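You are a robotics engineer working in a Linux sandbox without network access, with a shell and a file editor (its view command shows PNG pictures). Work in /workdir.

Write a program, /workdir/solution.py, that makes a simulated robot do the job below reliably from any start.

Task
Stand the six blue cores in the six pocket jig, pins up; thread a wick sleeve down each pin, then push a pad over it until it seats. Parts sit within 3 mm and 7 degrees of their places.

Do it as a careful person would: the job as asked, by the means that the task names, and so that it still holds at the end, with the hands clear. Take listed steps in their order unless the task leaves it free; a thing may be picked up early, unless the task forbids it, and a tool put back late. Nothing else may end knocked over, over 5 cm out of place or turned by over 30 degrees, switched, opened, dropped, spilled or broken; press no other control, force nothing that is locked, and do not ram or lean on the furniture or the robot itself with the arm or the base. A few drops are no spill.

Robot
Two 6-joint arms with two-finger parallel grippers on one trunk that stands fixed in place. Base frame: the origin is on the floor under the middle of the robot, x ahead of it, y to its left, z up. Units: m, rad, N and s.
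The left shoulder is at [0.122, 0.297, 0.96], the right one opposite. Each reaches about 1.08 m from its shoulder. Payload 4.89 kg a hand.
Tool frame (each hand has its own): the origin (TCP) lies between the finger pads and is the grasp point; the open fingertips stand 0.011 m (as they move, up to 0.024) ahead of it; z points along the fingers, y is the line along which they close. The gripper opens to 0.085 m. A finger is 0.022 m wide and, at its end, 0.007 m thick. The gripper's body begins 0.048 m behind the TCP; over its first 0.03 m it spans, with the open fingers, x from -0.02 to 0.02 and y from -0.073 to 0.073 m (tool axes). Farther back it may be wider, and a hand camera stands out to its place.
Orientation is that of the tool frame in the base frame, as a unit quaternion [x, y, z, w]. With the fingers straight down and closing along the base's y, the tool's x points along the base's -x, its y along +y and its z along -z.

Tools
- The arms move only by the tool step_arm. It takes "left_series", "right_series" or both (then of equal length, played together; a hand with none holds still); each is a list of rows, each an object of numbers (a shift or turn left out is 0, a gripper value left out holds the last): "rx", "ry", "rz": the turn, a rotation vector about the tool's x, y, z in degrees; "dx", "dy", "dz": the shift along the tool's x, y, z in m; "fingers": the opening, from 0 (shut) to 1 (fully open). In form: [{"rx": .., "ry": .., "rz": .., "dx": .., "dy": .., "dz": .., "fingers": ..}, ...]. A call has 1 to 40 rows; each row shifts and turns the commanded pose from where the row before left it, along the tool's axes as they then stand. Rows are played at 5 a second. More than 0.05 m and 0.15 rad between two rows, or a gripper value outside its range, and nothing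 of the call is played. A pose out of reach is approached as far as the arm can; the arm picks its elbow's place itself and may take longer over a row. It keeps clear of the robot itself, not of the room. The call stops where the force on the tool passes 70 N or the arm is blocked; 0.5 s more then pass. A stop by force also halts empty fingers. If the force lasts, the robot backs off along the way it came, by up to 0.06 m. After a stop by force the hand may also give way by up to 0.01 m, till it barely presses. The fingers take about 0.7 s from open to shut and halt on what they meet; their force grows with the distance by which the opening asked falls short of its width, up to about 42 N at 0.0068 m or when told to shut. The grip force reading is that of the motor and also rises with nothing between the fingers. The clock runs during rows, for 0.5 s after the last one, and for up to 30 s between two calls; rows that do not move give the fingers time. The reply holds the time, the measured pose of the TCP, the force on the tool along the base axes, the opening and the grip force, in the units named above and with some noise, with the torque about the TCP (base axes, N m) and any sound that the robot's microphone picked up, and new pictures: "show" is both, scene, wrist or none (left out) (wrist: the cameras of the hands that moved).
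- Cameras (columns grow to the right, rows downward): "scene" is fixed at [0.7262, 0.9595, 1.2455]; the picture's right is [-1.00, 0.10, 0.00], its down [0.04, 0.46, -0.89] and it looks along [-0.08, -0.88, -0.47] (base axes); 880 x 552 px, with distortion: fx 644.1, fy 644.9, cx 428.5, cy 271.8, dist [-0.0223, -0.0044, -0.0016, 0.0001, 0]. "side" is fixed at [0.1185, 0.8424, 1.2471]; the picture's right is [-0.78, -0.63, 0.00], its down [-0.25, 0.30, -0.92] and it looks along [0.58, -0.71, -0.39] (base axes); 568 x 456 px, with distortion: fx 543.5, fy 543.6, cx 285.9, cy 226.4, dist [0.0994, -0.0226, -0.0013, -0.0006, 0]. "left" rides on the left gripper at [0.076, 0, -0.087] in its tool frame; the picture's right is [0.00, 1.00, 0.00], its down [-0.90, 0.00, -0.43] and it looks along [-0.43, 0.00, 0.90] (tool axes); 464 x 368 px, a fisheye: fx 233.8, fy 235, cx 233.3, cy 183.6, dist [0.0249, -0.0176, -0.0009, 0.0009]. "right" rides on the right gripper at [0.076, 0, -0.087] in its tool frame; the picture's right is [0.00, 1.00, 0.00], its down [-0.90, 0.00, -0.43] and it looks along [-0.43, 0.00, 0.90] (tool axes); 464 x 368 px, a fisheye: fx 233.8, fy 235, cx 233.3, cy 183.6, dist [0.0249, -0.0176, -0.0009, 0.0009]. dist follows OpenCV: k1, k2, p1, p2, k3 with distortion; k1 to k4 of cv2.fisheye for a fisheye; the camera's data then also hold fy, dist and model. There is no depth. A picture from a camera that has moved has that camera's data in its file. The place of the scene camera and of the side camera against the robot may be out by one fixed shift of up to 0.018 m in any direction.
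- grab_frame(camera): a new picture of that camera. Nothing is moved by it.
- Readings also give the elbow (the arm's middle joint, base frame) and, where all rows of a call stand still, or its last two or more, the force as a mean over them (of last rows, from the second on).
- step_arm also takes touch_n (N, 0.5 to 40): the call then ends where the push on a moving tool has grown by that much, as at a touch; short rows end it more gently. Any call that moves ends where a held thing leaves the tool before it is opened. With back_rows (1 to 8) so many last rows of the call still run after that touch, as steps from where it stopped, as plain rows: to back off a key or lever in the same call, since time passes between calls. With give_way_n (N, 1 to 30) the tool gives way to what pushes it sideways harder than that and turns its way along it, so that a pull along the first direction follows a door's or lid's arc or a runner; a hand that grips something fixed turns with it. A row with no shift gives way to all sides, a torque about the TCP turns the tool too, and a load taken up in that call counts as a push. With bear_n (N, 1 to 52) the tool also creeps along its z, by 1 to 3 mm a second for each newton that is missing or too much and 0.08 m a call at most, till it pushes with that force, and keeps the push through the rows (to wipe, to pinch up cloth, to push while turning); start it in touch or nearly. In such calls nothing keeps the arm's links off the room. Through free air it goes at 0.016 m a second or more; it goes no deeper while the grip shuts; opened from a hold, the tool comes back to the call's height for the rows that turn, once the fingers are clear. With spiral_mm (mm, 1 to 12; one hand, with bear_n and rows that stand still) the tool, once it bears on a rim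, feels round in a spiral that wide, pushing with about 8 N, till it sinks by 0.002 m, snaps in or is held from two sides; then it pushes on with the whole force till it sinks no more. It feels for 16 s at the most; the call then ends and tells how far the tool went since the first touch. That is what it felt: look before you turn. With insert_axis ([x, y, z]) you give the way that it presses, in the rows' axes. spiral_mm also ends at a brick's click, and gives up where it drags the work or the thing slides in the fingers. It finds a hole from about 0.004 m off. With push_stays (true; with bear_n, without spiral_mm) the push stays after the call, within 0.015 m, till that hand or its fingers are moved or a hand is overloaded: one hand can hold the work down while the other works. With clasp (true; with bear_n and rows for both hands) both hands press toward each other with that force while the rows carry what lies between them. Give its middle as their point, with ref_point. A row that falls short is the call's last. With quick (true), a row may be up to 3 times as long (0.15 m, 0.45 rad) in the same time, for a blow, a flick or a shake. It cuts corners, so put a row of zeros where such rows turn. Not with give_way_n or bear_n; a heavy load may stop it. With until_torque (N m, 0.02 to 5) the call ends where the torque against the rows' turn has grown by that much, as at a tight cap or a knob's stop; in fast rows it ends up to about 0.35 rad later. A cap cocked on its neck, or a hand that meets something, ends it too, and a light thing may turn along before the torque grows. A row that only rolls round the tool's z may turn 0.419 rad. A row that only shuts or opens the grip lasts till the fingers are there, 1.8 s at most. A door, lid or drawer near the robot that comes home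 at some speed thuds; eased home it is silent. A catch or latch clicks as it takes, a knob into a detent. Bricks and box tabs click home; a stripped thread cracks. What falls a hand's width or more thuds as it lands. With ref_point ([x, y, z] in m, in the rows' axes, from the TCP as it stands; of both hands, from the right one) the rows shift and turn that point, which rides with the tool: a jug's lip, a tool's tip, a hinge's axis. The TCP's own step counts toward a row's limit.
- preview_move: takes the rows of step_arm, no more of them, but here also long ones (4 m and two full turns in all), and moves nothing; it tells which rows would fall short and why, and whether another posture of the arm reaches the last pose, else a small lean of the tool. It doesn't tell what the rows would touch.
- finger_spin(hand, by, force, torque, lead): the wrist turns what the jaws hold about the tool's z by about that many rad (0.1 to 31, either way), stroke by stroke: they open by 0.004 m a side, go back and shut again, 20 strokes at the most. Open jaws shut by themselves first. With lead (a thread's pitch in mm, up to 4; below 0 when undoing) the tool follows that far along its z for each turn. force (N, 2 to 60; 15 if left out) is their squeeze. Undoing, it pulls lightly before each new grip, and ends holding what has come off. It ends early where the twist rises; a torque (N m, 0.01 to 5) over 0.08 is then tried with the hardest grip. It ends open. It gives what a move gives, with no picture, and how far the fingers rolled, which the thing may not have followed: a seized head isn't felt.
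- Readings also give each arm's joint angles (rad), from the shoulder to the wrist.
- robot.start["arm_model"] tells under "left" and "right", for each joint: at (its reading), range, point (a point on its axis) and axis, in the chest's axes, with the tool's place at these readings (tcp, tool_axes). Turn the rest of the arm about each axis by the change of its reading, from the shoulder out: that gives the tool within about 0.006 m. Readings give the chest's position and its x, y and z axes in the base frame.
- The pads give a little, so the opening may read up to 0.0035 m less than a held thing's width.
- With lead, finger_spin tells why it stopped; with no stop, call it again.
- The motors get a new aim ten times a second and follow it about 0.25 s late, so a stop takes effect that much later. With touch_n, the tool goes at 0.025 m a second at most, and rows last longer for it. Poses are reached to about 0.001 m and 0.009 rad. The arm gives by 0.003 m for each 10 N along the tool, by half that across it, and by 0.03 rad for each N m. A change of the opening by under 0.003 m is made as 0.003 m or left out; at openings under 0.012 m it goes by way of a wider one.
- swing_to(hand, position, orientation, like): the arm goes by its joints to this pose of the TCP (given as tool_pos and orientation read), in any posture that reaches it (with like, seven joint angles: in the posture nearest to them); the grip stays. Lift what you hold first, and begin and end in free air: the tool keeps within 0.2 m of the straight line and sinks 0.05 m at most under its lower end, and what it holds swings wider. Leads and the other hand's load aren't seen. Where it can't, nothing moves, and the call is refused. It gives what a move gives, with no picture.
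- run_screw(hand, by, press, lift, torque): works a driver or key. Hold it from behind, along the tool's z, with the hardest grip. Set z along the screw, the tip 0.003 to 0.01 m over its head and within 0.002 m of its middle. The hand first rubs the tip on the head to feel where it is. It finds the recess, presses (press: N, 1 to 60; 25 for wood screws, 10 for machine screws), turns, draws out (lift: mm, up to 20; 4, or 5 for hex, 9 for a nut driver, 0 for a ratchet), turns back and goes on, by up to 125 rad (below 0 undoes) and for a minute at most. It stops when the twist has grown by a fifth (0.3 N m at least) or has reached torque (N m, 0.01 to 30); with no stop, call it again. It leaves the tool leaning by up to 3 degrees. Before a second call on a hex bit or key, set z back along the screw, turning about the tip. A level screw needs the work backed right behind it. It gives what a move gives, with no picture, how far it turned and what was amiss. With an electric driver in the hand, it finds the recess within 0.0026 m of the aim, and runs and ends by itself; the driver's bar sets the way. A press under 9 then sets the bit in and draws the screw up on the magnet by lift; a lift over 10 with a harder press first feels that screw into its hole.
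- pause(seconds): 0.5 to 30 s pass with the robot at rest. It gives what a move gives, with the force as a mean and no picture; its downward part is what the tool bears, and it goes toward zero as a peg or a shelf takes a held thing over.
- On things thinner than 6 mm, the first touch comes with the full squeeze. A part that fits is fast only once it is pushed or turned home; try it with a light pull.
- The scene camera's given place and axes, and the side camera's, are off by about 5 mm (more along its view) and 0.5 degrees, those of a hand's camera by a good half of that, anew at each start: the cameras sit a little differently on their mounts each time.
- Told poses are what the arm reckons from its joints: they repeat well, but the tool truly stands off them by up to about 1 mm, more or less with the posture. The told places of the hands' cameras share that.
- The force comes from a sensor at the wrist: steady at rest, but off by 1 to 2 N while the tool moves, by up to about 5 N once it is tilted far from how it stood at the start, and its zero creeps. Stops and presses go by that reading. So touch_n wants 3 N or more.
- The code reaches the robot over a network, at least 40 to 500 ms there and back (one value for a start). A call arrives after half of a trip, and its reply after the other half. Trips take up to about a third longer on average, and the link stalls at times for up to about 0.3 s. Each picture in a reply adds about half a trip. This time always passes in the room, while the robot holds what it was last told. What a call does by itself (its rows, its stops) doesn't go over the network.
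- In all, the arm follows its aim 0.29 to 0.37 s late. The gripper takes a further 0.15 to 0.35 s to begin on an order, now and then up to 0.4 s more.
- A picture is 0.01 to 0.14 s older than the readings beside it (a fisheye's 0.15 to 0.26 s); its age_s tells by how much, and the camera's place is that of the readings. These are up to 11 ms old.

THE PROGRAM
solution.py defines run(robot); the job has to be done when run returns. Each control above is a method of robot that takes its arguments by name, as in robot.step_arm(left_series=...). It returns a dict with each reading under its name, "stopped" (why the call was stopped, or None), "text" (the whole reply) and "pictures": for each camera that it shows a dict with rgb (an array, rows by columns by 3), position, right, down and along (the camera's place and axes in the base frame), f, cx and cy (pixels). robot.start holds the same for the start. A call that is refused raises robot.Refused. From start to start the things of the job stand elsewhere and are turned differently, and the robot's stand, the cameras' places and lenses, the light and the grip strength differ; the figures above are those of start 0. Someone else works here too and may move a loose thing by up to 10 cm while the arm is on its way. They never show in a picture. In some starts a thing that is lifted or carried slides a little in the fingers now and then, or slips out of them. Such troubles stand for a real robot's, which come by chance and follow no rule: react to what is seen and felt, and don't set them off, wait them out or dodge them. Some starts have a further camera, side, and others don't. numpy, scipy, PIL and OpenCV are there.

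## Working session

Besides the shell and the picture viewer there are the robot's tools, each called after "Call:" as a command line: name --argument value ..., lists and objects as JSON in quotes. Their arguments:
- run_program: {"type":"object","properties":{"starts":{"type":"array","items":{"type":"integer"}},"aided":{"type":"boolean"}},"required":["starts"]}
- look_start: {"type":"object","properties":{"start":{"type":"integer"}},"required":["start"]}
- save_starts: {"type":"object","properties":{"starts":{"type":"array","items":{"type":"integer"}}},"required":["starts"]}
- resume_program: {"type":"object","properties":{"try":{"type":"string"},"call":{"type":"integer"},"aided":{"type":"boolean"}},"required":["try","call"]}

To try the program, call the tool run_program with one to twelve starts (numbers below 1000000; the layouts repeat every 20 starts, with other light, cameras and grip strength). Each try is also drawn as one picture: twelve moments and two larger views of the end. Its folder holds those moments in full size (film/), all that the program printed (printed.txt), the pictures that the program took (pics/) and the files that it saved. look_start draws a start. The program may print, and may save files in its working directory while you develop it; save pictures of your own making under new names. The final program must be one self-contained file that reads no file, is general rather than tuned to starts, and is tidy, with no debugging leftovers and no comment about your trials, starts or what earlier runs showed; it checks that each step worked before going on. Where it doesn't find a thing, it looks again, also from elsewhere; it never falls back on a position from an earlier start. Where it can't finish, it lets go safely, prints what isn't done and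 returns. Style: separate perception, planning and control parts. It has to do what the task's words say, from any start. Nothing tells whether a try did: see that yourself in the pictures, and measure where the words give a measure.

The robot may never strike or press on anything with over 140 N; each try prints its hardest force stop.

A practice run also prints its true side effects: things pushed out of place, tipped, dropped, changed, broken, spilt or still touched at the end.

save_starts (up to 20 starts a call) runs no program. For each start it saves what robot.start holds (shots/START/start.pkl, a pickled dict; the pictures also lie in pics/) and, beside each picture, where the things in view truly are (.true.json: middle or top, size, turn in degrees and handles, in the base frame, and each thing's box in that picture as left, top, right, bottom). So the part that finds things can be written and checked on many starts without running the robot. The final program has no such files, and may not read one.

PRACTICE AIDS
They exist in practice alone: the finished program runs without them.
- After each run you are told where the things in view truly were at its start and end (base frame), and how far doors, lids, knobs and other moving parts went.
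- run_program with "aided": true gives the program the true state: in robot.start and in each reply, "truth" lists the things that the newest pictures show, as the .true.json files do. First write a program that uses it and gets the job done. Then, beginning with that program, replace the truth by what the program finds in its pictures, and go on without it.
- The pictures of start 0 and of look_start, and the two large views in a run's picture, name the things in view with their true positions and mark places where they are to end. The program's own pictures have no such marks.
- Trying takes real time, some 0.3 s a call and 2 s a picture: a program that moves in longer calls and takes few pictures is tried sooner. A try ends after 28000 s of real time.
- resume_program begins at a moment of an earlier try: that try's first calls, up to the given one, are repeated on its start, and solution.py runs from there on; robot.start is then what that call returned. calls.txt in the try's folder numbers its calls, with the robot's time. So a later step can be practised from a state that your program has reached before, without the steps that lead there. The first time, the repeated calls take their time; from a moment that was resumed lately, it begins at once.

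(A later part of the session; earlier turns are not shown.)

```bash
cd /workdir; grep -E "SLIP|MOVED|TROUBLE|STOP|touch|reply|no option" runs/016*/trace.txt | sed -e 's#runs/016_start##; s#/trace.txt##' | cut -c1-190
```

```text
21:144.7   SLIP lifted [ 0.37 -0.46  2.13] tool [-1.6  -0.52 -1.43] (-79.0, 86) 27.6
21:211.6   SLIP lifted [ 2.69 -0.4   0.98] tool [-2.69 -0.39 -1.  ] (-90.0, 1) 5.5
21:214.7   SLIP above [2.19 0.1  1.68] tool [-2.18  0.11 -1.7 ] (-90.0, 0) 5.5
21:221.6   SLIP in [1.9  0.1  1.28] tool [-1.91  0.09 -1.28] (-89.0, 1) 5.5
21:343.5 MOVED? []
21:348.8   SLIP lifted [  88.33 -120.08  -39.86] tool [-130.03  -37.89  -73.93] (16.0, 90) 28.3
21:367.3   SLIP above [ 2.13 -0.08  0.1 ] tool [-1.58 -0.07  1.44] (-89.0, 180) 28.8
21:378.5 MOVED? []
21:385.0   SLIP lifted [153.03 -63.03 -41.08] tool [-62.64 101.57 121.81] (38.0, 90) 28.3
21:403.3   SLIP above [ 1.9  -0.15 -1.45] tool [0.31 0.14 2.37] (90.0, 0) 28.3
21:408.2   SLIP in [ 2.   -0.05 -1.55] tool [0.31 0.04 2.51] (90.0, 0) 28.3
22:111.0   SLIP above [ 3.22 -0.9  -3.17] tool [ 0.32 -0.89  4.51] (99.0, 1) 25.5
22:128.9   SLIP in [ 3.38 -0.79 -2.56] tool [-0.2  -0.81  4.23] (100.0, 1) 25.2
22:136.4 MOVED? [(array([688., 430., 773.]), 117.0, 86)]
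22:150.9   SLIP above [ 3.16  0.07 -2.26] tool [-0.62  0.05  3.83] (90.0, 3) 27.5
22:155.8   SLIP in [ 2.54 -0.23 -1.8 ] tool [-0.52 -0.25  3.07] (90.0, 3) 27.5
22:177.6   SLIP above [ 2.51 -0.19 -3.06] tool [-0.75  0.21  3.88] (90.0, 5) 27.3
22:185.6   SLIP in [ 2.22 -0.8  -2.69] tool [-0.66  0.78  3.43] (90.0, 3) 27.3
22:202.2   SLIP lifted [0.99 0.33 1.86] tool [ 0.29  0.34 -2.09] (89.0, 86) 27.5
22:207.8   SLIP above [-1.62 -0.39  1.64] tool [-0.21 -0.39 -2.3 ] (90.0, 0) 27.5
22:212.3   SLIP in [-1.62 -0.5   1.44] tool [-0.06 -0.51 -2.17] (90.0, 1) 27.5
22:294.1   SLIP lifted [  8.71   4.45 -40.92] tool [-8.4   4.34 40.99] (-68.0, 90) 0.0
22:394.7   SLIP lifted [2.19 2.22 2.39] tool [ 3.9 -0.2  0.5] (-48.0, 90) 28.7
22:401.6   SLIP above [-1.27  0.01 -1.9 ] tool [ 2.24 -0.    0.45] (90.0, 0) 28.4
22:407.3   SLIP in [-0.93 -0.15 -2.08] tool [ 2.13 -0.16  0.81] (90.0, 1) 28.4
22:475.9 PATH STOP stopped in row 1 (right hand): the held thing left the tool; the commanded pose is now the measured one
22:499.5   SLIP in [-3.7  -0.12 -1.63] tool [ 3.86  0.74 -0.96] (102.0, 21) 26.7
25:61.3   SLIP above [ 2.19 -0.44 -3.6 ] tool [ 1.36 -0.45  3.98] (101.0, 3) 25.7
25:78.5   SLIP in [ 1.59 -0.59 -4.2 ] tool [ 2.2  -0.57  3.91] (101.0, 3) 25.7
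25:438.4   SLIP above [ 2.45  0.46 -1.97] tool [ 0.35 -0.47  3.13] (90.0, 4) 26.7
25:443.2   SLIP in [ 2.15 -0.04 -0.47] tool [1.19 0.03 1.85] (90.0, 6) 27.7
25:472.7   SLIP above [ 2.5  -0.53 -1.95] tool [-0.38 -0.54  3.14] (90.0, 1) 26.4
25:477.6   SLIP in [ 1.9   0.27 -2.15] tool [0.19 0.26 2.86] (90.0, 1) 26.4
28:219.8   SLIP lifted [-2.    0.05 -0.62] tool [2.   0.06 0.62] (-94.0, 1) 5.7
28:223.0   SLIP above [-2.   -0.85 -0.72] tool [ 2.   -0.84  0.71] (-94.0, 1) 5.7
28:346.8   SLIP lifted [ 0.22 -0.63 -2.35] tool [-1.28 -0.4   2.04] (163.0, 90) 28.3
28:352.9   SLIP above [ 3.3  -0.5  -0.25] tool [-2.15 -0.5   2.51] (89.0, 1) 28.3
28:358.1   SLIP in [ 3.43 -0.7  -0.6 ] tool [-2.   -0.7   2.85] (89.0, 1) 28.3
28:367.1 MOVED? []
28:373.4   SLIP lifted [155.74 145.31  14.18] tool [ 160.38  -52.85 -130.6 ] (88.0, 0) 28.9
28:388.4   SLIP lifted [-0.42  0.57  2.23] tool [-0.94 -0.28 -2.13] (-166.0, 90) 28.3
28:400.0   SLIP in [-2.79 -0.27  1.86] tool [-0.35  0.27 -3.33] (89.0, 11) 28.9
30:177.2   SLIP above [ 3.14 -0.4  -0.7 ] tool [1.72 0.37 2.72] (90.0, 0) 27.6
30:181.7   SLIP in [ 1.94 -0.01 -0.8 ] tool [0.8  0.01 1.94] (90.0, 0) 27.6
30:348.5   SLIP above [2.09 0.27 0.15] tool [-1.32  0.27  1.63] (89.0, 1) 28.4
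30:354.1   SLIP in [2.19 0.37 0.55] tool [-1.71  0.37  1.48] (89.0, 0) 28.4
30:368.2 MOVED? []
30:374.9   SLIP lifted [ 44.68 -71.23 -40.6 ] tool [63.81 68.15 -0.81] (97.0, 90) 28.4
30:395.0   SLIP above [-1.05  0.57 -1.97] tool [-2.13 -0.56  0.65] (-90.0, 179) 27.2
30:400.7   SLIP in [-1.27  0.04 -2.  ] tool [-2.31 -0.04  0.52] (-90.0, 180) 27.2
31:113.6   SLIP above [1.55 0.39 1.34] tool [-2.02  0.4   0.32] (88.0, 1) 27.7
31:162.5   SLIP lifted [-1.05  0.61  1.7 ] tool [-0.21  0.02 -2.07] (-119.0, 86) 27.7
31:169.5   SLIP above [-1.54  0.45  1.34] tool [-0.14 -0.44 -2.04] (90.0, 0) 27.7
31:297.4   SLIP lifted [-2.4   0.05  1.28] tool [ 2.4   0.04 -1.28] (-89.0, 1) 5.7
31:300.6   SLIP above [-2.2   0.55  0.88] tool [ 2.2   0.54 -0.88] (-89.0, 0) 5.7
31:305.5   SLIP in [-2.6   0.2   0.98] tool [ 2.6   0.19 -0.98] (-89.0, 0) 5.7
31:384.8   SLIP lifted [-0.41  1.04 -2.68] tool [-2.57 -0.62  1.22] (-126.0, 90) 28.1
31:391.2   SLIP above [1.89 0.5  0.58] tool [-1.75  0.5   0.92] (91.0, 0) 28.1
31:396.4   SLIP in [2.39 0.84 0.78] tool [-2.24  0.84  1.13] (91.0, 0) 28.1
31:413.8   SLIP lifted [ -2.61  -1.03 -40.25] tool [30.3  -1.19 26.62] (-93.0, 90) 27.7
31:464.1   SLIP in [-0.7   0.52  3.95] tool [-2.31  0.52 -3.28] (90.0, 7) 27.4
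34:63.2   SLIP in [-1.72 -0.74 -1.96] tool [ 2.61 -0.74 -0.06] (90.0, 0) 27.5
34:88.2   SLIP in [-0.62 -0.19 -2.16] tool [ 2.06 -0.18  0.91] (90.0, 0) 27.5
34:354.2 MOVED? []
34:360.3   SLIP lifted [  42.56 -144.13  -39.57] tool [-12.19 148.56  43.94] (-178.0, 90) 27.2
37:47.7   SLIP lifted [ 0.35 -0.05 -2.61] tool [-1.82 -0.07  1.91] (87.0, 86) 27.5
37:51.7   SLIP above [ 2.41 -0.27  0.55] tool [-1.96 -0.26  1.5 ] (89.0, 1) 27.5
37:55.6   SLIP in [ 2.39 -0.46  0.9 ] tool [-2.22 -0.46  1.26] (89.0, 1) 27.5
37:195.0   SLIP lifted [ 3.84 -0.06 -1.32] tool [-3.85 -0.03  1.28] (-99.0, 1) 5.5
37:198.2   SLIP above [ 3.3   0.34 -1.52] tool [-3.3   0.37  1.5 ] (-99.0, 0) 5.5
37:208.9   SLIP in [ 4.1   0.09 -1.02] tool [-4.1   0.12  1.03] (-99.0, 0) 5.5
37:214.0 MOVED? [(array([565., 149., 776.]), -97.0, 0)]
37:304.8 MOVED? []
37:311.4   SLIP lifted [ 60.75 -44.61 -38.19] tool [ 7.82 56.81 62.06] (-82.0, 90) 29.3
37:336.3 MOVED? []
37:342.4   SLIP lifted [ -2.11 -57.57 -40.33] tool [ 22.53 -57.29  33.99] (97.0, 90) 26.4
37:362.5   SLIP in [ 0.03 -0.29  2.5 ] tool [ 1.79  0.3  -1.74] (89.0, 6) 27.5
39:57.1   SLIP lifted [-2.02  0.57 -0.68] tool [-2.04 -0.57 -0.64] (-90.0, 86) 27.6
39:63.8   SLIP above [ 1.79 -0.04  2.2 ] tool [-2.84 -0.05 -0.04] (89.0, 0) 27.6
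39:73.2   SLIP in [1.29 0.45 2.6 ] tool [-2.82  0.45 -0.68] (89.0, 0) 27.6
39:333.0   SLIP lifted [1.8  0.4  2.48] tool [-1.79  0.39 -2.49] (-87.0, 1) 5.5
39:336.6   SLIP above [1.6  0.3  1.78] tool [-1.59  0.29 -1.79] (-87.0, 0) 5.5
39:343.0   SLIP in [1.2  0.4  2.08] tool [-1.19  0.39 -2.09] (-87.0, 0) 5.5
39:413.0   SLIP above [-0.55  0.47 -2.07] tool [1.85 0.46 1.08] (88.0, 0) 27.1
47:51.8   SLIP lifted [-2.5  -0.73 -0.34] tool [-2.31  0.02 -1.25] (-74.0, 86) 27.6
47:51.8 TROUBLE no path
47:51.8 TROUBLE no path
47:51.8 TROUBLE no path
47:51.8 TROUBLE no path
47:51.8 TROUBLE no path
47:51.8 TROUBLE no path
```

```bash
cd /workdir && for s in 22; do grep -v -E "  ok " runs/016_start$s/trace.txt | sed -e 's/array//g' | cut -c1-150 | head -75; done; grep -n -E "^[0-9]+ (18[5-9]|19[0-5])\." runs/016_start37/moves.txt | cut -c1-150; grep -A3 -B3 "^195.0" runs/016_start37/trace.txt | cut -c1-150
```

```text
42.0 core 5 left [706. 430. 773.]
63.5   insert False [-0.07 -0.2   0.04] [-3.  -0.6 -0.8]
68.2   result (([ 0., -1.,  0.]), 90.0, 0)
68.2 core 4 left [712. 374. 773.]
87.1   insert True [-0.54  0.    3.49] [-3.7 -0.2 -1.4]
92.2   result (([0., 0., 0.]), 90.0, 0)
92.2 core 3 left [612. 421. 773.]
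111.0   SLIP above [ 3.22 -0.9  -3.17] tool [ 0.32 -0.89  4.51] (99.0, 1) 25.5
114.3   insert True [-0.15 -0.1   5.37] [-2.6 -0.8 -0.6]
117.6   insert True [-0.55  0.1   6.17] [-3.6 -0.9 -0.6]
121.1   insert True [1.05 0.2  5.47] [-2.3 -1.1 -0.3]
124.4   insert True [-0.05  0.2   5.87] [-2.2 -1.6 -0.5]
127.8   insert True [-0.15 -0.2   5.37] [-2.6 -0.3 -0.2]
128.9   SLIP in [ 3.38 -0.79 -2.56] tool [-0.2  -0.81  4.23] (100.0, 1) 25.2
132.5   result (([0., 0., 0.]), 90.0, 0)
132.5 core 2 left [617. 365. 773.]
136.4 MOVED? [(([688., 430., 773.]), 117.0, 86)]
136.4 core 2 left [688. 430. 773.]
150.9   SLIP above [ 3.16  0.07 -2.26] tool [-0.62  0.05  3.83] (90.0, 3) 27.5
154.7   insert True [1.62 0.17 4.34] [-1.9 -1.  -1.2]
155.8   SLIP in [ 2.54 -0.23 -1.8 ] tool [-0.52 -0.25  3.07] (90.0, 3) 27.5
159.4   result (([ 0., -1.,  0.]), 90.0, 0)
159.4 core 1 left [717. 318. 773.]
177.6   SLIP above [ 2.51 -0.19 -3.06] tool [-0.75  0.21  3.88] (90.0, 5) 27.3
181.2   insert True [-0.06  0.01  6.68] [-2.4 -0.7 -0.1]
184.5   insert True [ 0.34 -0.39  4.48] [-2.1 -0.7 -0.5]
185.6   SLIP in [ 2.22 -0.8  -2.69] tool [-0.66  0.78  3.43] (90.0, 3) 27.3
189.2   result (([0., 0., 0.]), 90.0, 0)
189.2 core 0 left [623. 309. 773.]
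202.2   SLIP lifted [0.99 0.33 1.86] tool [ 0.29  0.34 -2.09] (89.0, 86) 27.5
207.8   SLIP above [-1.62 -0.39  1.64] tool [-0.21 -0.39 -2.3 ] (90.0, 0) 27.5
211.2   insert False [0.01 0.21 0.28] [-3.  -0.5 -0.8]
212.3   SLIP in [-1.62 -0.5   1.44] tool [-0.06 -0.51 -2.17] (90.0, 1) 27.5
215.9   result (([0., 0., 0.]), 90.0, 0)
236.5 sleeve 5 left [660.  50. 776.]
254.2   insert True [-0.6  -0.2   0.62] [-0.2  0.   0.4]
258.9   result (([ 0.,  0., -0.]), -85.0, 0)
258.9 sleeve 4 left [664.  16. 776.]
274.4   insert False [ 0.2  -0.2   0.12] [ 0.2 -0.3  0.5]
279.1   result (([ 0.,  0., -0.]), -84.0, 0)
283.2 sleeve 3 right [667. -18. 776.]
294.1   SLIP lifted [  8.71   4.45 -40.92] tool [-8.4   4.34 40.99] (-68.0, 90) 0.0
294.1 sleeve 3 right [670. -52. 776.]
309.2   insert False [0.1  0.3  0.32] [-0.7 -0.6 -0.4]
313.9   result (([ 0.,  0., -0.]), -82.0, 0)
313.9 sleeve 2 right [673. -86. 776.]
330.1   insert False [0.4  0.1  0.52] [-0.8 -1.2  0.3]
334.8   result (([ 0.,  0., -0.]), -82.0, 0)
334.8 sleeve 1 right [ 676. -120.  776.]
351.0   insert False [ 0.7   0.3  -0.38] [-0.7 -0.4  0.9]
355.5   result (([ 0.,  0., -0.]), -85.0, 0)
382.4 pad 5 left [679. 192. 769.]
394.7   SLIP lifted [2.19 2.22 2.39] tool [ 3.9 -0.2  0.5] (-48.0, 90) 28.7
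401.6   SLIP above [-1.27  0.01 -1.9 ] tool [ 2.24 -0.    0.45] (90.0, 0) 28.4
406.2   insert False [0.79 1.21 0.19] [-2.3 -1.2  0.6]
407.3   SLIP in [-0.93 -0.15 -2.08] tool [ 2.13 -0.16  0.81] (90.0, 1) 28.4
410.9   result (([ 0.,  0., -0.]), 90.0, 0)
410.9 pad 4 left [623. 188. 769.]
431.1   insert True [-0.44 -0.4  24.09] [-2.1 -0.1 -1.3]
435.6   result (([ 0.,  0., -0.]), 94.0, 0)
435.6 pad 3 left [591. 131. 769.]
455.3   insert True [ 0.66 -0.1  22.49] [-2.1  0.1 -0.9]
460.0   result (([ 0.,  0., -0.]), 90.0, 0)
464.1 pad 2 right [ 672. -381.  769.]
475.9 PATH STOP stopped in row 1 (right hand): the held thing left the tool; the commanded pose is now the measured one
498.4   insert True [ -6.44 -50.3    2.79] [ 1.3 -3.7  1.6]
499.5   SLIP in [-3.7  -0.12 -1.63] tool [ 3.86  0.74 -0.96] (102.0, 21) 26.7
503.1   result (([ 0., 48., -0.]), 90.0, 0)
64:64 185.8 right 17 None {} [ 449.9 -618.2 1052.2] [-0.8, -0.2, 0.1] 0.0853  []
65:65 189.4 left 14 0.2117647058823529 {'show': 'wrist'} [567.1 183.2 840.5] [-0.3, -0.1, 0.0] 0.018  []
66:66 191.8 left 5 None {'touch_n': 6} [566.9 183.3 801.2] [-0.1, -0.1, 0.1] 0.018  []
67:67 193.3 left 1 0.0 {} [567.1 183.8 801.4] [0.3, 0.1, 0.0] 0.0055  []
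68:68 195.0 left 5 None {'show': 'wrist'} [564.4 182.4 842.3] [0.2, 0.1, -0.2] 0.0055  []
160.0   ok in [-1.51  0.   -0.3 ] tool [-1.2   0.   -0.97] (90.0, 0) 27.5
163.1   result (array([-0.,  0.,  0.]), 90.0, 0)
185.8 sleeve 5 left [570. 185. 776.]
195.0   SLIP lifted [ 3.84 -0.06 -1.32] tool [-3.85 -0.03  1.28] (-99.0, 1) 5.5
198.2   SLIP above [ 3.3   0.34 -1.52] tool [-3.3   0.37  1.5 ] (-99.0, 0) 5.5
201.3   insert True [-4.5  -2.36 21.9 ] [0.5 0.1 1.1]
204.1   insert True [ 0.5   0.04 33.9 ] [-0.1 -0.2  0.9]
```

```bash
cd /workdir && for s in 21 25 28 30 31 34 37 39; do awk -v s=$s '/^[0-9.]+ pad /{p=1; printf "\n%s %s%s", s, $3, substr($4,1,1)} p&&/above|insert|result/{$1=""; gsub(/array|tool \[[^]]*\]|SLIP|ok/,""); gsub(/ +/," "); printf " |%s", substr($0,1,52)}' runs/016_start$s/trace.txt; done | cut -c1-200; echo; grep -B4 -A1 -E "^[0-9]+ 294\." runs/016_start22/moves.txt | cut -c1-220
```

```text
21 5r
21 5r | above [ 2.13 -0.08 0.1 ] (-89.0, 180) 28.8 | insert False [ 0.69 -0.08 0.99] [-0.3 0.4 -0.8] | result (([ 0., 0., -0.]), -89.0, 180)
21 4r
21 4r | above [ 1.9 -0.15 -1.45] (90.0, 0) 28.3 | insert False [ 0.86 -0.05 0.04] [-0.1 0.5 -0.7] | result (([ 1., 0., -0.]), 90.0, 0)
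25 5r | above [ 1.21 -0.04 -0.23] (90.0, 0) 25.7 | insert False [-0.04 0.1 0.79] [1.4 2.1 0. ] | result (([ 0., -2., -21.]), 90.0, 9)
25 4r | above [ 2.45 0.46 -1.97] (90.0, 4) 26.7 | insert True [ 0.42 0.56 23.22] [1.5 2. 0.1] | result (([ 0., 0., -0.]), 158.0, 0)
25 3r | above [ 2.5 -0.53 -1.95] (90.0, 1) 26.4 | insert True [ 0.46 -1.03 23.74] [1.5 2.2 0.5] | result (([ 0., 0., -0.]), 89.0, 0)
25 2r | above [ 0.01 0.43 -1.09] (90.0, 0) 26.4 | insert True [ 0.26 0.6 24.49] [1.3 2.1 0. ] | result (([ 0., 0., -0.]), 84.0, 0)
28 5l | above [ 3.3 -0.5 -0.25] (89.0, 1) 28.3 | insert False [-0.14 0.2 0.34] [-0.5 -1.1 0.3] | result (([-0., 0., -0.]), 88.0, 0)
28 4l
28 4r | above [-1.79 -0.27 0.76] (88.0, 1) 28.9 | insert True [-2.27 -0.7 29.24] [ 2. -1.1 -0.4] | result (([-5., -1., 26.]), 92.0, 29)
28 3r | above [ 0.33 0.25 -1. ] (88.0, 1) 28.3 | insert False [-0.04 -0.1 0.09] [ 2. -0.4 0. ] | result (([-0., 0., -0.]), 88.0, 0)
28 2r | above [ 0.43 -0.16 -0.8 ] (89.0, 1) 28.3 | insert False [ 0.26 -0.1 0.59] [ 1.9 -1.2 2. ] | result (([-0., 0., -0.]), 90.0, 0)
30 5l | above [2.09 0.27 0.15] (89.0, 1) 28.4 | insert False [-0.1 -0.13 -0.11] [ 0.4 -0.8 3.1] | result (([ 0., 0., -0.]), 89.0, 0)
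30 4r
30 4r | above [-1.05 0.57 -1.97] (-90.0, 179) 27.2 | insert False [ 0.22 0.47 -0.08] [-3.1 1.1 -2.2] | result (([ 0., 0., -0.]), -90.0, 180)
30 3r | above [-0.67 0.01 -0.3 ] (-89.0, 179) 27.6 | insert True [0.46 0.3 4.59] [-2.9 1.3 -2.6] | result (([ 0., 0., -0.]), -90.0, 180)
31 5l | above [1.89 0.5 0.58] (91.0, 0) 28.1 | insert False [0.55 0.6 2.17] [ 0.6 2.2 -0.6] | result (([-0., 0., -0.]), 91.0, 0)
31 4r
31 4r | above [-0.47 0.54 -0.6 ] (-91.0, 180) 28.5 | insert False [-1.44 0.4 -1.21] [ 1.6 -1.8 -0.9] | result (([-0., 0., -0.]), -93.0, 180)
31 3r | above [-0.3 0.32 -1.45] (90.0, 1) 27.4 | insert True [-1.34 0.6 19.49] [ 1.5 -1.6 -1.1] | result (([-0., 0., -0.]), 85.0, 0)
34 5l | above [-1.41 -0.25 -1.35] (94.0, 1) 26.5 | insert True [ 1.31 0.1 23.54] [-0.3 1.4 -0.1] | result (([ 0., -1., -0.]), 87.0, 0)
34 3l
34 3r | above [ 0.83 -0.18 0.2 ] (-90.0, 180) 28.4 | insert False [0.16 0. 0.49] [ 0.1 -0.6 -1.7] | result (([ 1., 0., -0.]), -90.0, 180)
34 2r | above [-0.7 0.2 0.35] (88.0, 0) 27.2 | insert True [ 0.36 0.4 18.09] [-0.3 -0.7 -1.8] | result (([ 0., 0., -0.]), 94.0, 0)
37 5r
37 5r | above [ 0.27 0.36 -1.38] (91.0, 0) 28.4 | insert False [-0.64 -1.2 1.49] [-0.8 0.2 2.3] | result (([-0., -1., -0.]), 90.0, 0)
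37 4r
37 4r | above [ 0.33 -0.19 0.2 ] (90.0, 1) 27.3 | insert True [ 2.86 -0.8 21.79] [-0.5 -0.4 1.4] | result (([-0., 0., -0.]), 74.0, 0)
37 3r | above [-0.17 -0.38 -0.4 ] (-92.0, 180) 28.1 | insert False [ 0.36 0. -0.41] [-0.8 0.2 2.3] | result (([-0., 0., -0.]), -92.0, 180)
39 5r | above [-0.55 0.47 -2.07] (88.0, 0) 27.1 | insert True [-0.58 -0.13 24.22] [-0.8 -2.1 -0.4] | result (([ 0., 0., -0.]), 91.0, 0)
39 4r | above [-1.56 0.19 -0.29] (-93.0, 179) 28.3 | insert False [-0.17 0.5 -0.86] [-1.1 -2.3 -0.1] | result (([ 0., 0., -0.]), -94.0, 180)
39 3r | above [0.41 0.17 1.11] (94.0, 0) 27.6 | insert True [0.16 0. 5.99] [-0.7 -1.9 -0.6] | result (([ 0., 0., -0.]), 93.0, 0)

105 283.2 left 15 None {} [ 450.9  620.5 1049. ] [0.3, -0.2, 0.3] 0.0159  []
106 288.0 right 19 0.2117647058823529 {'show': 'wrist'} [668.1 -17.8 840.2] [-0.8, -0.6, -0.1] 0.018  []
107 290.6 right 5 None {'touch_n': 6} [667.7 -18.1 800.5] [-0.1, -0.8, 0.0] 0.0177  []
108 292.4 right 1 0.0 {} [667.7 -18.  799.9] [-0.6, -0.2, 0.0] 0.0055  []
109 294.1 right 5 None {'show': 'wrist'} [667.1 -18.5 839.9] [-0.5, -0.7, -1.3] 0.0 stopped in row 5 (right hand): the held thing left the tool; []
110 296.4 right 6 0.2117647058823529 {'show': 'wrist'} [670.6 -51.7 840.1] [-0.9, -0.5, 0.3] 0.018  []
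```

```bash
cd /workdir; ls; wc -l src/* dev/*.py; cat dev/build.py
```

```text
dev
pics
runs
shots
solution.py
src
start0
    66 src/00_head.py
    24 src/01_trace.py
    64 src/05_parts.py
   102 src/10_cam.py
   116 src/12_jig.py
   105 src/30_kin.py
    36 src/31_hand.py
   110 src/32_world.py
    54 src/34_plan.py
   104 src/50_arm.py
    11 dev/aid.py
    39 dev/ba0.py
    42 dev/base.py
     8 dev/build.py
    42 dev/cam.py
    22 dev/data.py
   127 dev/exp_aided.py
    51 dev/exp_core.py
    28 dev/exp_head.py
    69 dev/exp_pad.py
    62 dev/exp_pad2.py
    63 dev/exp_sleeve.py
    33 dev/exp_survey.py
    48 dev/exp_x.py
    17 dev/layouts.py
   781 dev/lib.py
    12 dev/mont.py
    12 dev/plot.py
    18 dev/t_cal.py
    37 dev/t_plan.py
  2303 total
import glob,sys
parts=sorted(glob.glob('/workdir/src/*.py'))
txt=''.join(open(p).read() for p in parts)
import re
open('/workdir/dev/lib.py','w').write(txt)
if len(sys.argv)>1:
    txt+='\n\n'+open(sys.argv[1]).read()
open('/workdir/solution.py','w').write(txt)
```

```bash
cd /workdir; cat src/00_head.py src/01_trace.py src/05_parts.py src/10_cam.py src/12_jig.py
```

```text
"""Stand six cores in the pocket jig, thread a sleeve on each pin, seat a pad over it.

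The file has four parts: perception (cameras and what is measured with them), planning
(kinematics, clearances, grasps and paths), control (guarded motion) and the job itself.
Lengths are in metres, poses are 4 x 4 matrices in the robot's base frame.
"""
import itertools
from dataclasses import dataclass, field

import cv2
import numpy as np
from scipy import ndimage
from scipy.optimize import least_squares, minimize
from scipy.spatial.transform import Rotation

MM = 0.001
X, Y, Z = np.eye(3)
HANDS = ("left", "right")


def unit(v):
    return v / np.linalg.norm(v, axis=-1, keepdims=True)


def turn(vector):
    """Rotation matrix of a rotation vector."""
    return cv2.Rodrigues(np.asarray(vector, float))[0]


def turn_vector(rotation):
    return Rotation.from_matrix(rotation).as_rotvec()


def make_pose(position, rotation=np.eye(3)):
    pose = np.eye(4)
    pose[:3, :3], pose[:3, 3] = rotation, position
    return pose


def inverse(pose):
    return make_pose(-pose[:3, :3].T @ pose[:3, 3], pose[:3, :3].T)


def apply(pose, points):
    return np.asarray(points, float) @ pose[:3, :3].T + pose[:3, 3]


def shifted(pose, shift):
    return make_pose(pose[:3, 3] + shift, pose[:3, :3])


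def heading(angle):
    return np.array([np.cos(angle), np.sin(angle), 0.0])


def signed_angle(a, b, axis):
    """Angle about the axis that takes direction a to direction b."""
    cross = (a[1] * b[2] - a[2] * b[1], a[2] * b[0] - a[0] * b[2], a[0] * b[1] - a[1] * b[0])
    return np.arctan2(axis @ cross, a @ b - (a @ axis) * (b @ axis))


def tool_pose(position, yaw=0.0, tilt=0.0):
    """Fingers down and the camera towards the robot, then tilted and yawed (degrees)."""
    down = np.diag([-1.0, 1.0, -1.0])
    return make_pose(position, turn(Z * np.radians(yaw)) @ down @ turn(Y * np.radians(tilt)))



np.set_printoptions(suppress=True, precision=2, linewidth=200)
TRACE = {"file": None, "calls": None, "time": 0.0, "views": [], "count": 0}


def trace(*items):
    items = [round(float(i), 2) if isinstance(i, (float, np.floating)) else i for i in items]
    print("%.1f" % TRACE["time"], *items, file=TRACE["file"], flush=True)


def trace_call(name, arguments, reply):
    TRACE["time"] = reply["time"]
    TRACE["count"] += 1
    extra = [l for l in reply["text"].split("\n") if not any(l.startswith(k + ":") for k in reply) and not l.startswith(("left joints", "right joints", "stopped in row"))]
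    if TRACE["calls"] is None:
        TRACE["calls"] = open("moves.txt", "w")
    for hand in HANDS:
        rows = arguments.get(hand + "_series")
        if rows:
            options = {k: v for k, v in arguments.items() if "series" not in k}
            print(TRACE["count"], reply["time"], hand, len(rows), rows[0].get("fingers"), options, np.array(reply[hand + "_tool_pos"]) * 1000, reply[hand + "_ft_force"], reply[hand + "_width"], (reply["stopped"] or "")[:60], extra, file=TRACE["calls"], flush=True)
    if extra:
        trace("  reply:", extra)

# --------------------------------------------------------------------------------------
# Parts and fixtures. A part's frame has its origin at the foot, x along its width and
# z along its pin or bore. The jig's frame lies amid the pockets' rims, with x along the
# row and y towards the robot.
# --------------------------------------------------------------------------------------

BENCH_GUESS = 0.76
WORKSPACE = ((0.40, -0.55), (1.15, 0.68))
POCKETS, POCKET_PITCH, POCKET_HEIGHT = 6, 48 * MM, 26 * MM
POCKET_BLOCK = np.array([41.5, 28.0]) * MM
POCKET_MOUTH = np.array([32.0, 18.0]) * MM
POCKET_HOLE = np.array([28.0, 14.0]) * MM
POCKET_CHAMFER, POCKET_DEPTH = 2.5 * MM, 20 * MM

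# What stands on the bench, as ranges along the jig's x and y, and the height over the bench.
BENCH_TOP = ((-1.5, 0.44), (-1.0, 0.21), 0.0)
FURNITURE = {
    "jig plate": ((-0.166, 0.166), (-0.031, 0.031), 0.006),
    "drawer cabinet": ((-0.05, 0.37), (-0.50, -0.20), 0.22),
    "reject bin": ((-0.242, -0.078), (-0.28, -0.063), 0.09),
    "control box": ((-0.63, -0.268), (-0.30, -0.048), 0.078),
    "emergency stop": ((-0.57, -0.50), (-0.13, -0.06), 0.105),
    "knobs and display": ((-0.63, -0.268), (-0.30, -0.15), 0.17),
    "sample stand": ((-0.297, -0.231), (-0.026, 0.016), 0.028),
    "sample": ((-0.282, -0.246), (-0.016, 0.006), 0.094),
    "next station": ((-1.5, -0.65), (-0.30, -0.04), 0.13),
}


@dataclass(frozen=True)
class Kind:
    """A kind of part: its solids as (width, thickness, from, to) along its axis, in mm."""
    name: str
    solids: tuple
    grip_width: float

    @property
    def length(self):
        return self.solids[-1][3] * MM

    def corners(self):
        return [(np.array([-w / 2, -t / 2, low]) * MM, np.array([w / 2, t / 2, high]) * MM)
                for w, t, low, high in self.solids]


CORE = Kind("core", ((28, 13, 0, 37), (32, 18, 37, 40), (2.4, 2.4, 40, 80)), 28 * MM)
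SLEEVE = Kind("sleeve", ((6, 6, 0, 22),), 6 * MM)
PAD = Kind("pad", ((32, 18, 0, 30),), 28 * MM)
FLANGE_TOP = 40 * MM


@dataclass(eq=False)
class Part:
    kind: Kind
    pose: np.ndarray

    @property
    def middle(self):
        return apply(self.pose, Z * self.kind.length / 2)

    @property
    def upright(self):
        return abs(self.pose[2, 2]) > 0.7

# ======================================================================================
# Perception
# ======================================================================================

class View:
    """One picture of a hand camera, with the hand's pose and opening at that moment."""

    def __init__(self, picture, mount, opening):
        axes = np.array([picture["right"], picture["down"], picture["along"]]).T
        self.told = make_pose(picture["position"], Rotation.from_matrix(axes).as_matrix())
        self.mount, self.opening = mount, opening
        self.tool = self.told @ inverse(mount.nominal)
        self.rgb = np.asarray(picture["rgb"], np.float32)
        self.focal = np.array([picture["f"], picture["fy"]])
        self.middle = np.array([picture["cx"], picture["cy"]])
        self.distortion = np.array(picture["dist"])
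        self._clear = None

    @property
    def pose(self):
        return self.told @ self.mount.correction

    @property
    def eye(self):
        return self.pose[:3, 3]

    def _bend(self, angle):
        return np.polyval([*self.distortion[::-1], 1.0], angle ** 2)

    def project(self, points, pose=None):
        pose = self.pose if pose is None else pose
        local = (np.asarray(points, float) - pose[:3, 3]) @ pose[:3, :3]
        radius = np.hypot(local[..., 0], local[..., 1]) + 1e-12
        angle = np.arctan2(radius, local[..., 2])
        scale = np.minimum(angle, 1.5) * self._bend(np.minimum(angle, 1.5)) / radius
        return local[..., :2] * scale[..., None] * self.focal + self.middle

    def ray(self, pixels):
        flat = (np.asarray(pixels, float) - self.middle) / self.focal
        radius = angle = np.hypot(flat[..., 0], flat[..., 1]) + 1e-12
        for _ in range(6):
            angle = radius / self._bend(angle)
        sideways = flat * (np.sin(angle) / radius)[..., None]
        return np.concatenate([sideways, np.cos(angle)[..., None]], -1) @ self.pose[:3, :3].T

    def on_plane(self, pixels, point, normal=Z):
        ray = self.ray(pixels)
        return self.eye + ray * ((point - self.eye) @ normal / (ray @ normal))[..., None]

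    def at(self, pixels, image=None):
        """Interpolated values of the picture, or of a map of the same size."""
        image = self.rgb if image is None else image
        pixels = np.asarray(pixels, np.float32)
        sheet = pixels.reshape(-1, pixels.shape[-2] if pixels.ndim > 1 else 1, 2)
        values = cv2.remap(image, sheet[..., 0], sheet[..., 1], cv2.INTER_LINEAR)
        return values.reshape(pixels.shape[:-1] + image.shape[2:])

    def sample(self, points, image=None):
        return self.at(self.project(points), image)

    @property
    def clear(self):
        """1 where the picture shows the room, 0 on the lens's rim and on the hand itself."""
        if self._clear is None:
            rows, columns = np.indices(self.rgb.shape[:2])
            radius = np.hypot(*((np.dstack([columns, rows]) - self.middle) / self.focal).T).T
            clear = (radius < 0.97).astype(np.uint8)
            clear[:2], clear[-2:], clear[:, :2], clear[:, -2:] = 0, 0, 0, 0
            hand = np.zeros_like(clear)
            for low, high in hand_boxes(self.opening)[:-HOUSING_BOXES]:
                outline = self.project(apply(self.tool, box_points(low, high, 0.02)))
                cv2.fillConvexPoly(hand, cv2.convexHull(np.rint(outline).astype(np.int32)), 1)
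            grown = 3 if self.mount.calibrated else 21
            clear[cv2.dilate(hand, np.ones((grown, grown), np.uint8)) > 0] = 0
            self._clear = clear.astype(np.float32)
        return self._clear

    def shows(self, points):
        return self.sample(points, self.clear) > 0.99


@dataclass
class Mount:
    """Where a camera sits on its hand: as told, and the correction found by calibration."""
    nominal: np.ndarray
    correction: np.ndarray = field(default_factory=lambda: np.eye(4))
    calibrated: bool = False


def grid(origin, across, down, half_across, half_down, step):
    """Points of a plane patch, as rows along 'down' and columns along 'across'."""
    a, b = (step * np.arange(-round(h / step), round(h / step) + 1) for h in (half_across, half_down))
    return origin + a[None, :, None] * across + b[:, None, None] * down


def peak(values):
    """Index, to a fraction, of the largest value along the last axis."""
    index = np.clip(values.argmax(-1), 1, values.shape[-1] - 2)
    a, b, c = (np.take_along_axis(values, index[..., None] + k, -1)[..., 0] for k in (-1, 0, 1))
    return index + np.clip(0.5 * (a - c) / np.minimum(a - 2 * b + c, -1e-9), -1, 1)


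def orange_map(rgb):
    red, green, blue = np.moveaxis(rgb, -1, 0)
    hue = (green - blue) / np.maximum(red - blue, 1)
    return red * ((red - blue > 0.17 * red + 8) & (hue > 0.2) & (hue < 0.74))


def pocket_offsets():
    return (np.arange(POCKETS) - (POCKETS - 1) / 2) * POCKET_PITCH


def jig_pose(middle, angle):
    """The jig's frame: amid the pockets' rims, x along the row, y towards the robot."""
    return make_pose(middle, turn(Z * angle))


def find_jig(view):
    """Rough pose of the jig from one picture, by matching its row of orange rims."""
    step = 1.5 * MM
    low, high = np.array(WORKSPACE)
    middle = np.array([*(low + high) / 2, BENCH_GUESS + POCKET_HEIGHT])
    points = grid(middle, X, Y, *(high - low) / 2, step)
    image = view.sample(points, orange_map(view.rgb) * view.clear)
    patch = grid(0, X, Y, 0.19, 0.19, step)
    best = (0.0, None)
    for angle in np.radians(np.arange(0, 180, 2.5)):
        local = patch @ turn(Z * angle)
        along = np.abs(local[..., 0] % POCKET_PITCH - POCKET_PITCH / 2)
        within = lambda size: (along < size[0] / 2) & (np.abs(local[..., 1]) < size[1] / 2)
        row = np.abs(local[..., 0]) < POCKETS * POCKET_PITCH / 2
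        template = (row * (within(POCKET_BLOCK) - 2.0 * within(POCKET_HOLE))).astype(np.float32)
        score = cv2.filter2D(image, -1, template, borderType=cv2.BORDER_CONSTANT)
        score /= np.maximum(template, 0).sum()
        if score.max() > best[0]:
            best = (score.max(), jig_pose(points.reshape(-1, 3)[score.argmax()], angle))
    return best[1] if best[0] > 60 else None


def fit_steps(places, profile, edges, blur, shifts):
    """The shift at which blurred steps at these edges explain a colour profile best."""
    errors = []
    for shift in shifts:
        steps = np.tanh((places[:, None] - shift - np.asarray(edges)) / blur)
        model = np.column_stack([steps, np.ones(len(places))])
        errors.append(np.sum((model @ np.linalg.lstsq(model, profile, rcond=0.02)[0] - profile) ** 2))
    return np.interp(peak(-np.array(errors)), np.arange(len(shifts)), shifts)


def measure_pocket(view, pocket, search):
    """Pixel of the middle of an empty pocket's rim, from the edges across the rim and hole."""
    step = 0.25 * MM
    eye = apply(inverse(pocket), view.eye)
    if eye[2] < 0.42 * np.linalg.norm(eye):
        return None
    seen_at = lambda edge, axis, depth: eye[axis] + (edge - eye[axis]) * eye[2] / (eye[2] + depth)
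    local = grid(0, X, Y, *(POCKET_BLOCK / 2 - MM), step)[..., :2]
    lower = eye[:2] + (local - eye[:2]) * (1 + POCKET_CHAMFER / eye[2])
    hole = (np.abs(local) < POCKET_MOUTH / 2).all(-1) & (np.abs(lower) < POCKET_HOLE / 2).all(-1)
    patch = grid(0, X, Y, *(POCKET_BLOCK / 2 - MM + search), step)
    score = cv2.matchTemplate(view.sample(apply(pocket, patch), view.rgb[..., 0].copy()),
                              np.float32(~hole), cv2.TM_CCOEFF_NORMED)
    if score.max() < 0.7:
        return None
    middle = np.unravel_index(score.argmax(), score.shape) - (np.array(score.shape) - 1) / 2
    pocket = pocket @ make_pose([middle[1] * step, middle[0] * step, 0])
    offset = np.zeros(3)
    for axis, (along, across) in enumerate(((X, Y), (Y, X))):
        near = 1.0 if eye[axis] > 0 else -1.0
        block, mouth, hole = (near * size[axis] / 2 for size in (POCKET_BLOCK, POCKET_MOUTH, POCKET_HOLE))
        edges = [-mouth, seen_at(-hole, axis, POCKET_CHAMFER), mouth, block]
        edges += [edge for edge in (seen_at(hole, axis, POCKET_CHAMFER), seen_at(-hole, axis, POCKET_DEPTH))
                  if edge * near < abs(mouth) - 0.6 * MM]
        outside = 2 * MM if abs(eye[axis]) - abs(block) > 0.15 * eye[2] else -1.5 * MM
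        places = near * np.arange(1.5 * MM - abs(block), abs(block) + outside, step)
        band = seen_at(0.0, 1 - axis, POCKET_CHAMFER / 2) + np.linspace(-1, 1, 9) * POCKET_HOLE[1 - axis] / 5
        points = apply(pocket, places[:, None, None] * along + band[:, None] * across)
        if not view.shows(points).all():
            return None
        pixel = np.linalg.norm(np.diff(view.project(apply(pocket, [0 * X, along * MM])), axis=0))
        offset[axis] = fit_steps(places, view.sample(points).mean(axis=1), edges, 1.1 * MM / pixel,
                                 np.linspace(-1.2, 1.2, 13) * MM)
    return view.project(apply(pocket, offset))


def calibrate(views, jig):
    """Fit the camera's mount and the jig's pose to the pockets in pictures of one hand.

    Each picture may be off by a small shift of its own, as the arm is. Sets the mount's
    correction; returns the jig's pose and the pockets seen, as (picture, pocket) numbers.
    """
    mount = views[0].mount
    spread = np.array([3 * MM, 3 * MM, 8 * MM, 0.004, 0.004, 0.004] + [0.35 * MM] * (3 * len(views)))
    state = np.array([*jig[:3, 3], np.arctan2(jig[1, 0], jig[0, 0]), *np.zeros(len(spread))])

    def errors(x):
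        correction = make_pose(x[4:7], turn(x[7:10]))
        pockets = apply(jig_pose(x[:3], x[3]), np.outer(pocket_offsets(), X))
        pixels = [view.project(pockets + shift, view.told @ correction)
                  for view, shift in zip(views, x[10:].reshape(-1, 3))]
        misses = [pixels[number][index] - pixel for (number, index), pixel in seen.items()]
        return np.concatenate([np.ravel(misses) / 0.2, x[4:] / spread, [(x[2] - jig[2, 3]) / 0.02]])

    for search in (14 * MM, 4 * MM):
        seen = {}
        for (number, view), (index, offset) in itertools.product(enumerate(views), enumerate(pocket_offsets())):
            pixel = measure_pocket(view, jig_pose(state[:3], state[3]) @ make_pose(offset * X), search)
            if pixel is not None:
                seen[number, index] = pixel
        if len(seen) < 3:
            return jig, []
        fit = least_squares(errors, state, loss="soft_l1", f_scale=1.5, x_scale=0.001)
        state = fit.x
        mount.correction = make_pose(state[4:7], turn(state[7:10]))
    trace("calibrate", len(seen), state[4:7] * 1000, np.degrees(state[7:10]), state[:3] * 1000, np.degrees(state[3]), "rms px", 0.2 * np.sqrt(np.mean(fit.fun[:2 * len(seen)] ** 2)), "shift", np.abs(state[10:]).max() * 1000)
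    return jig_pose(state[:3], state[3]), list(seen)
```

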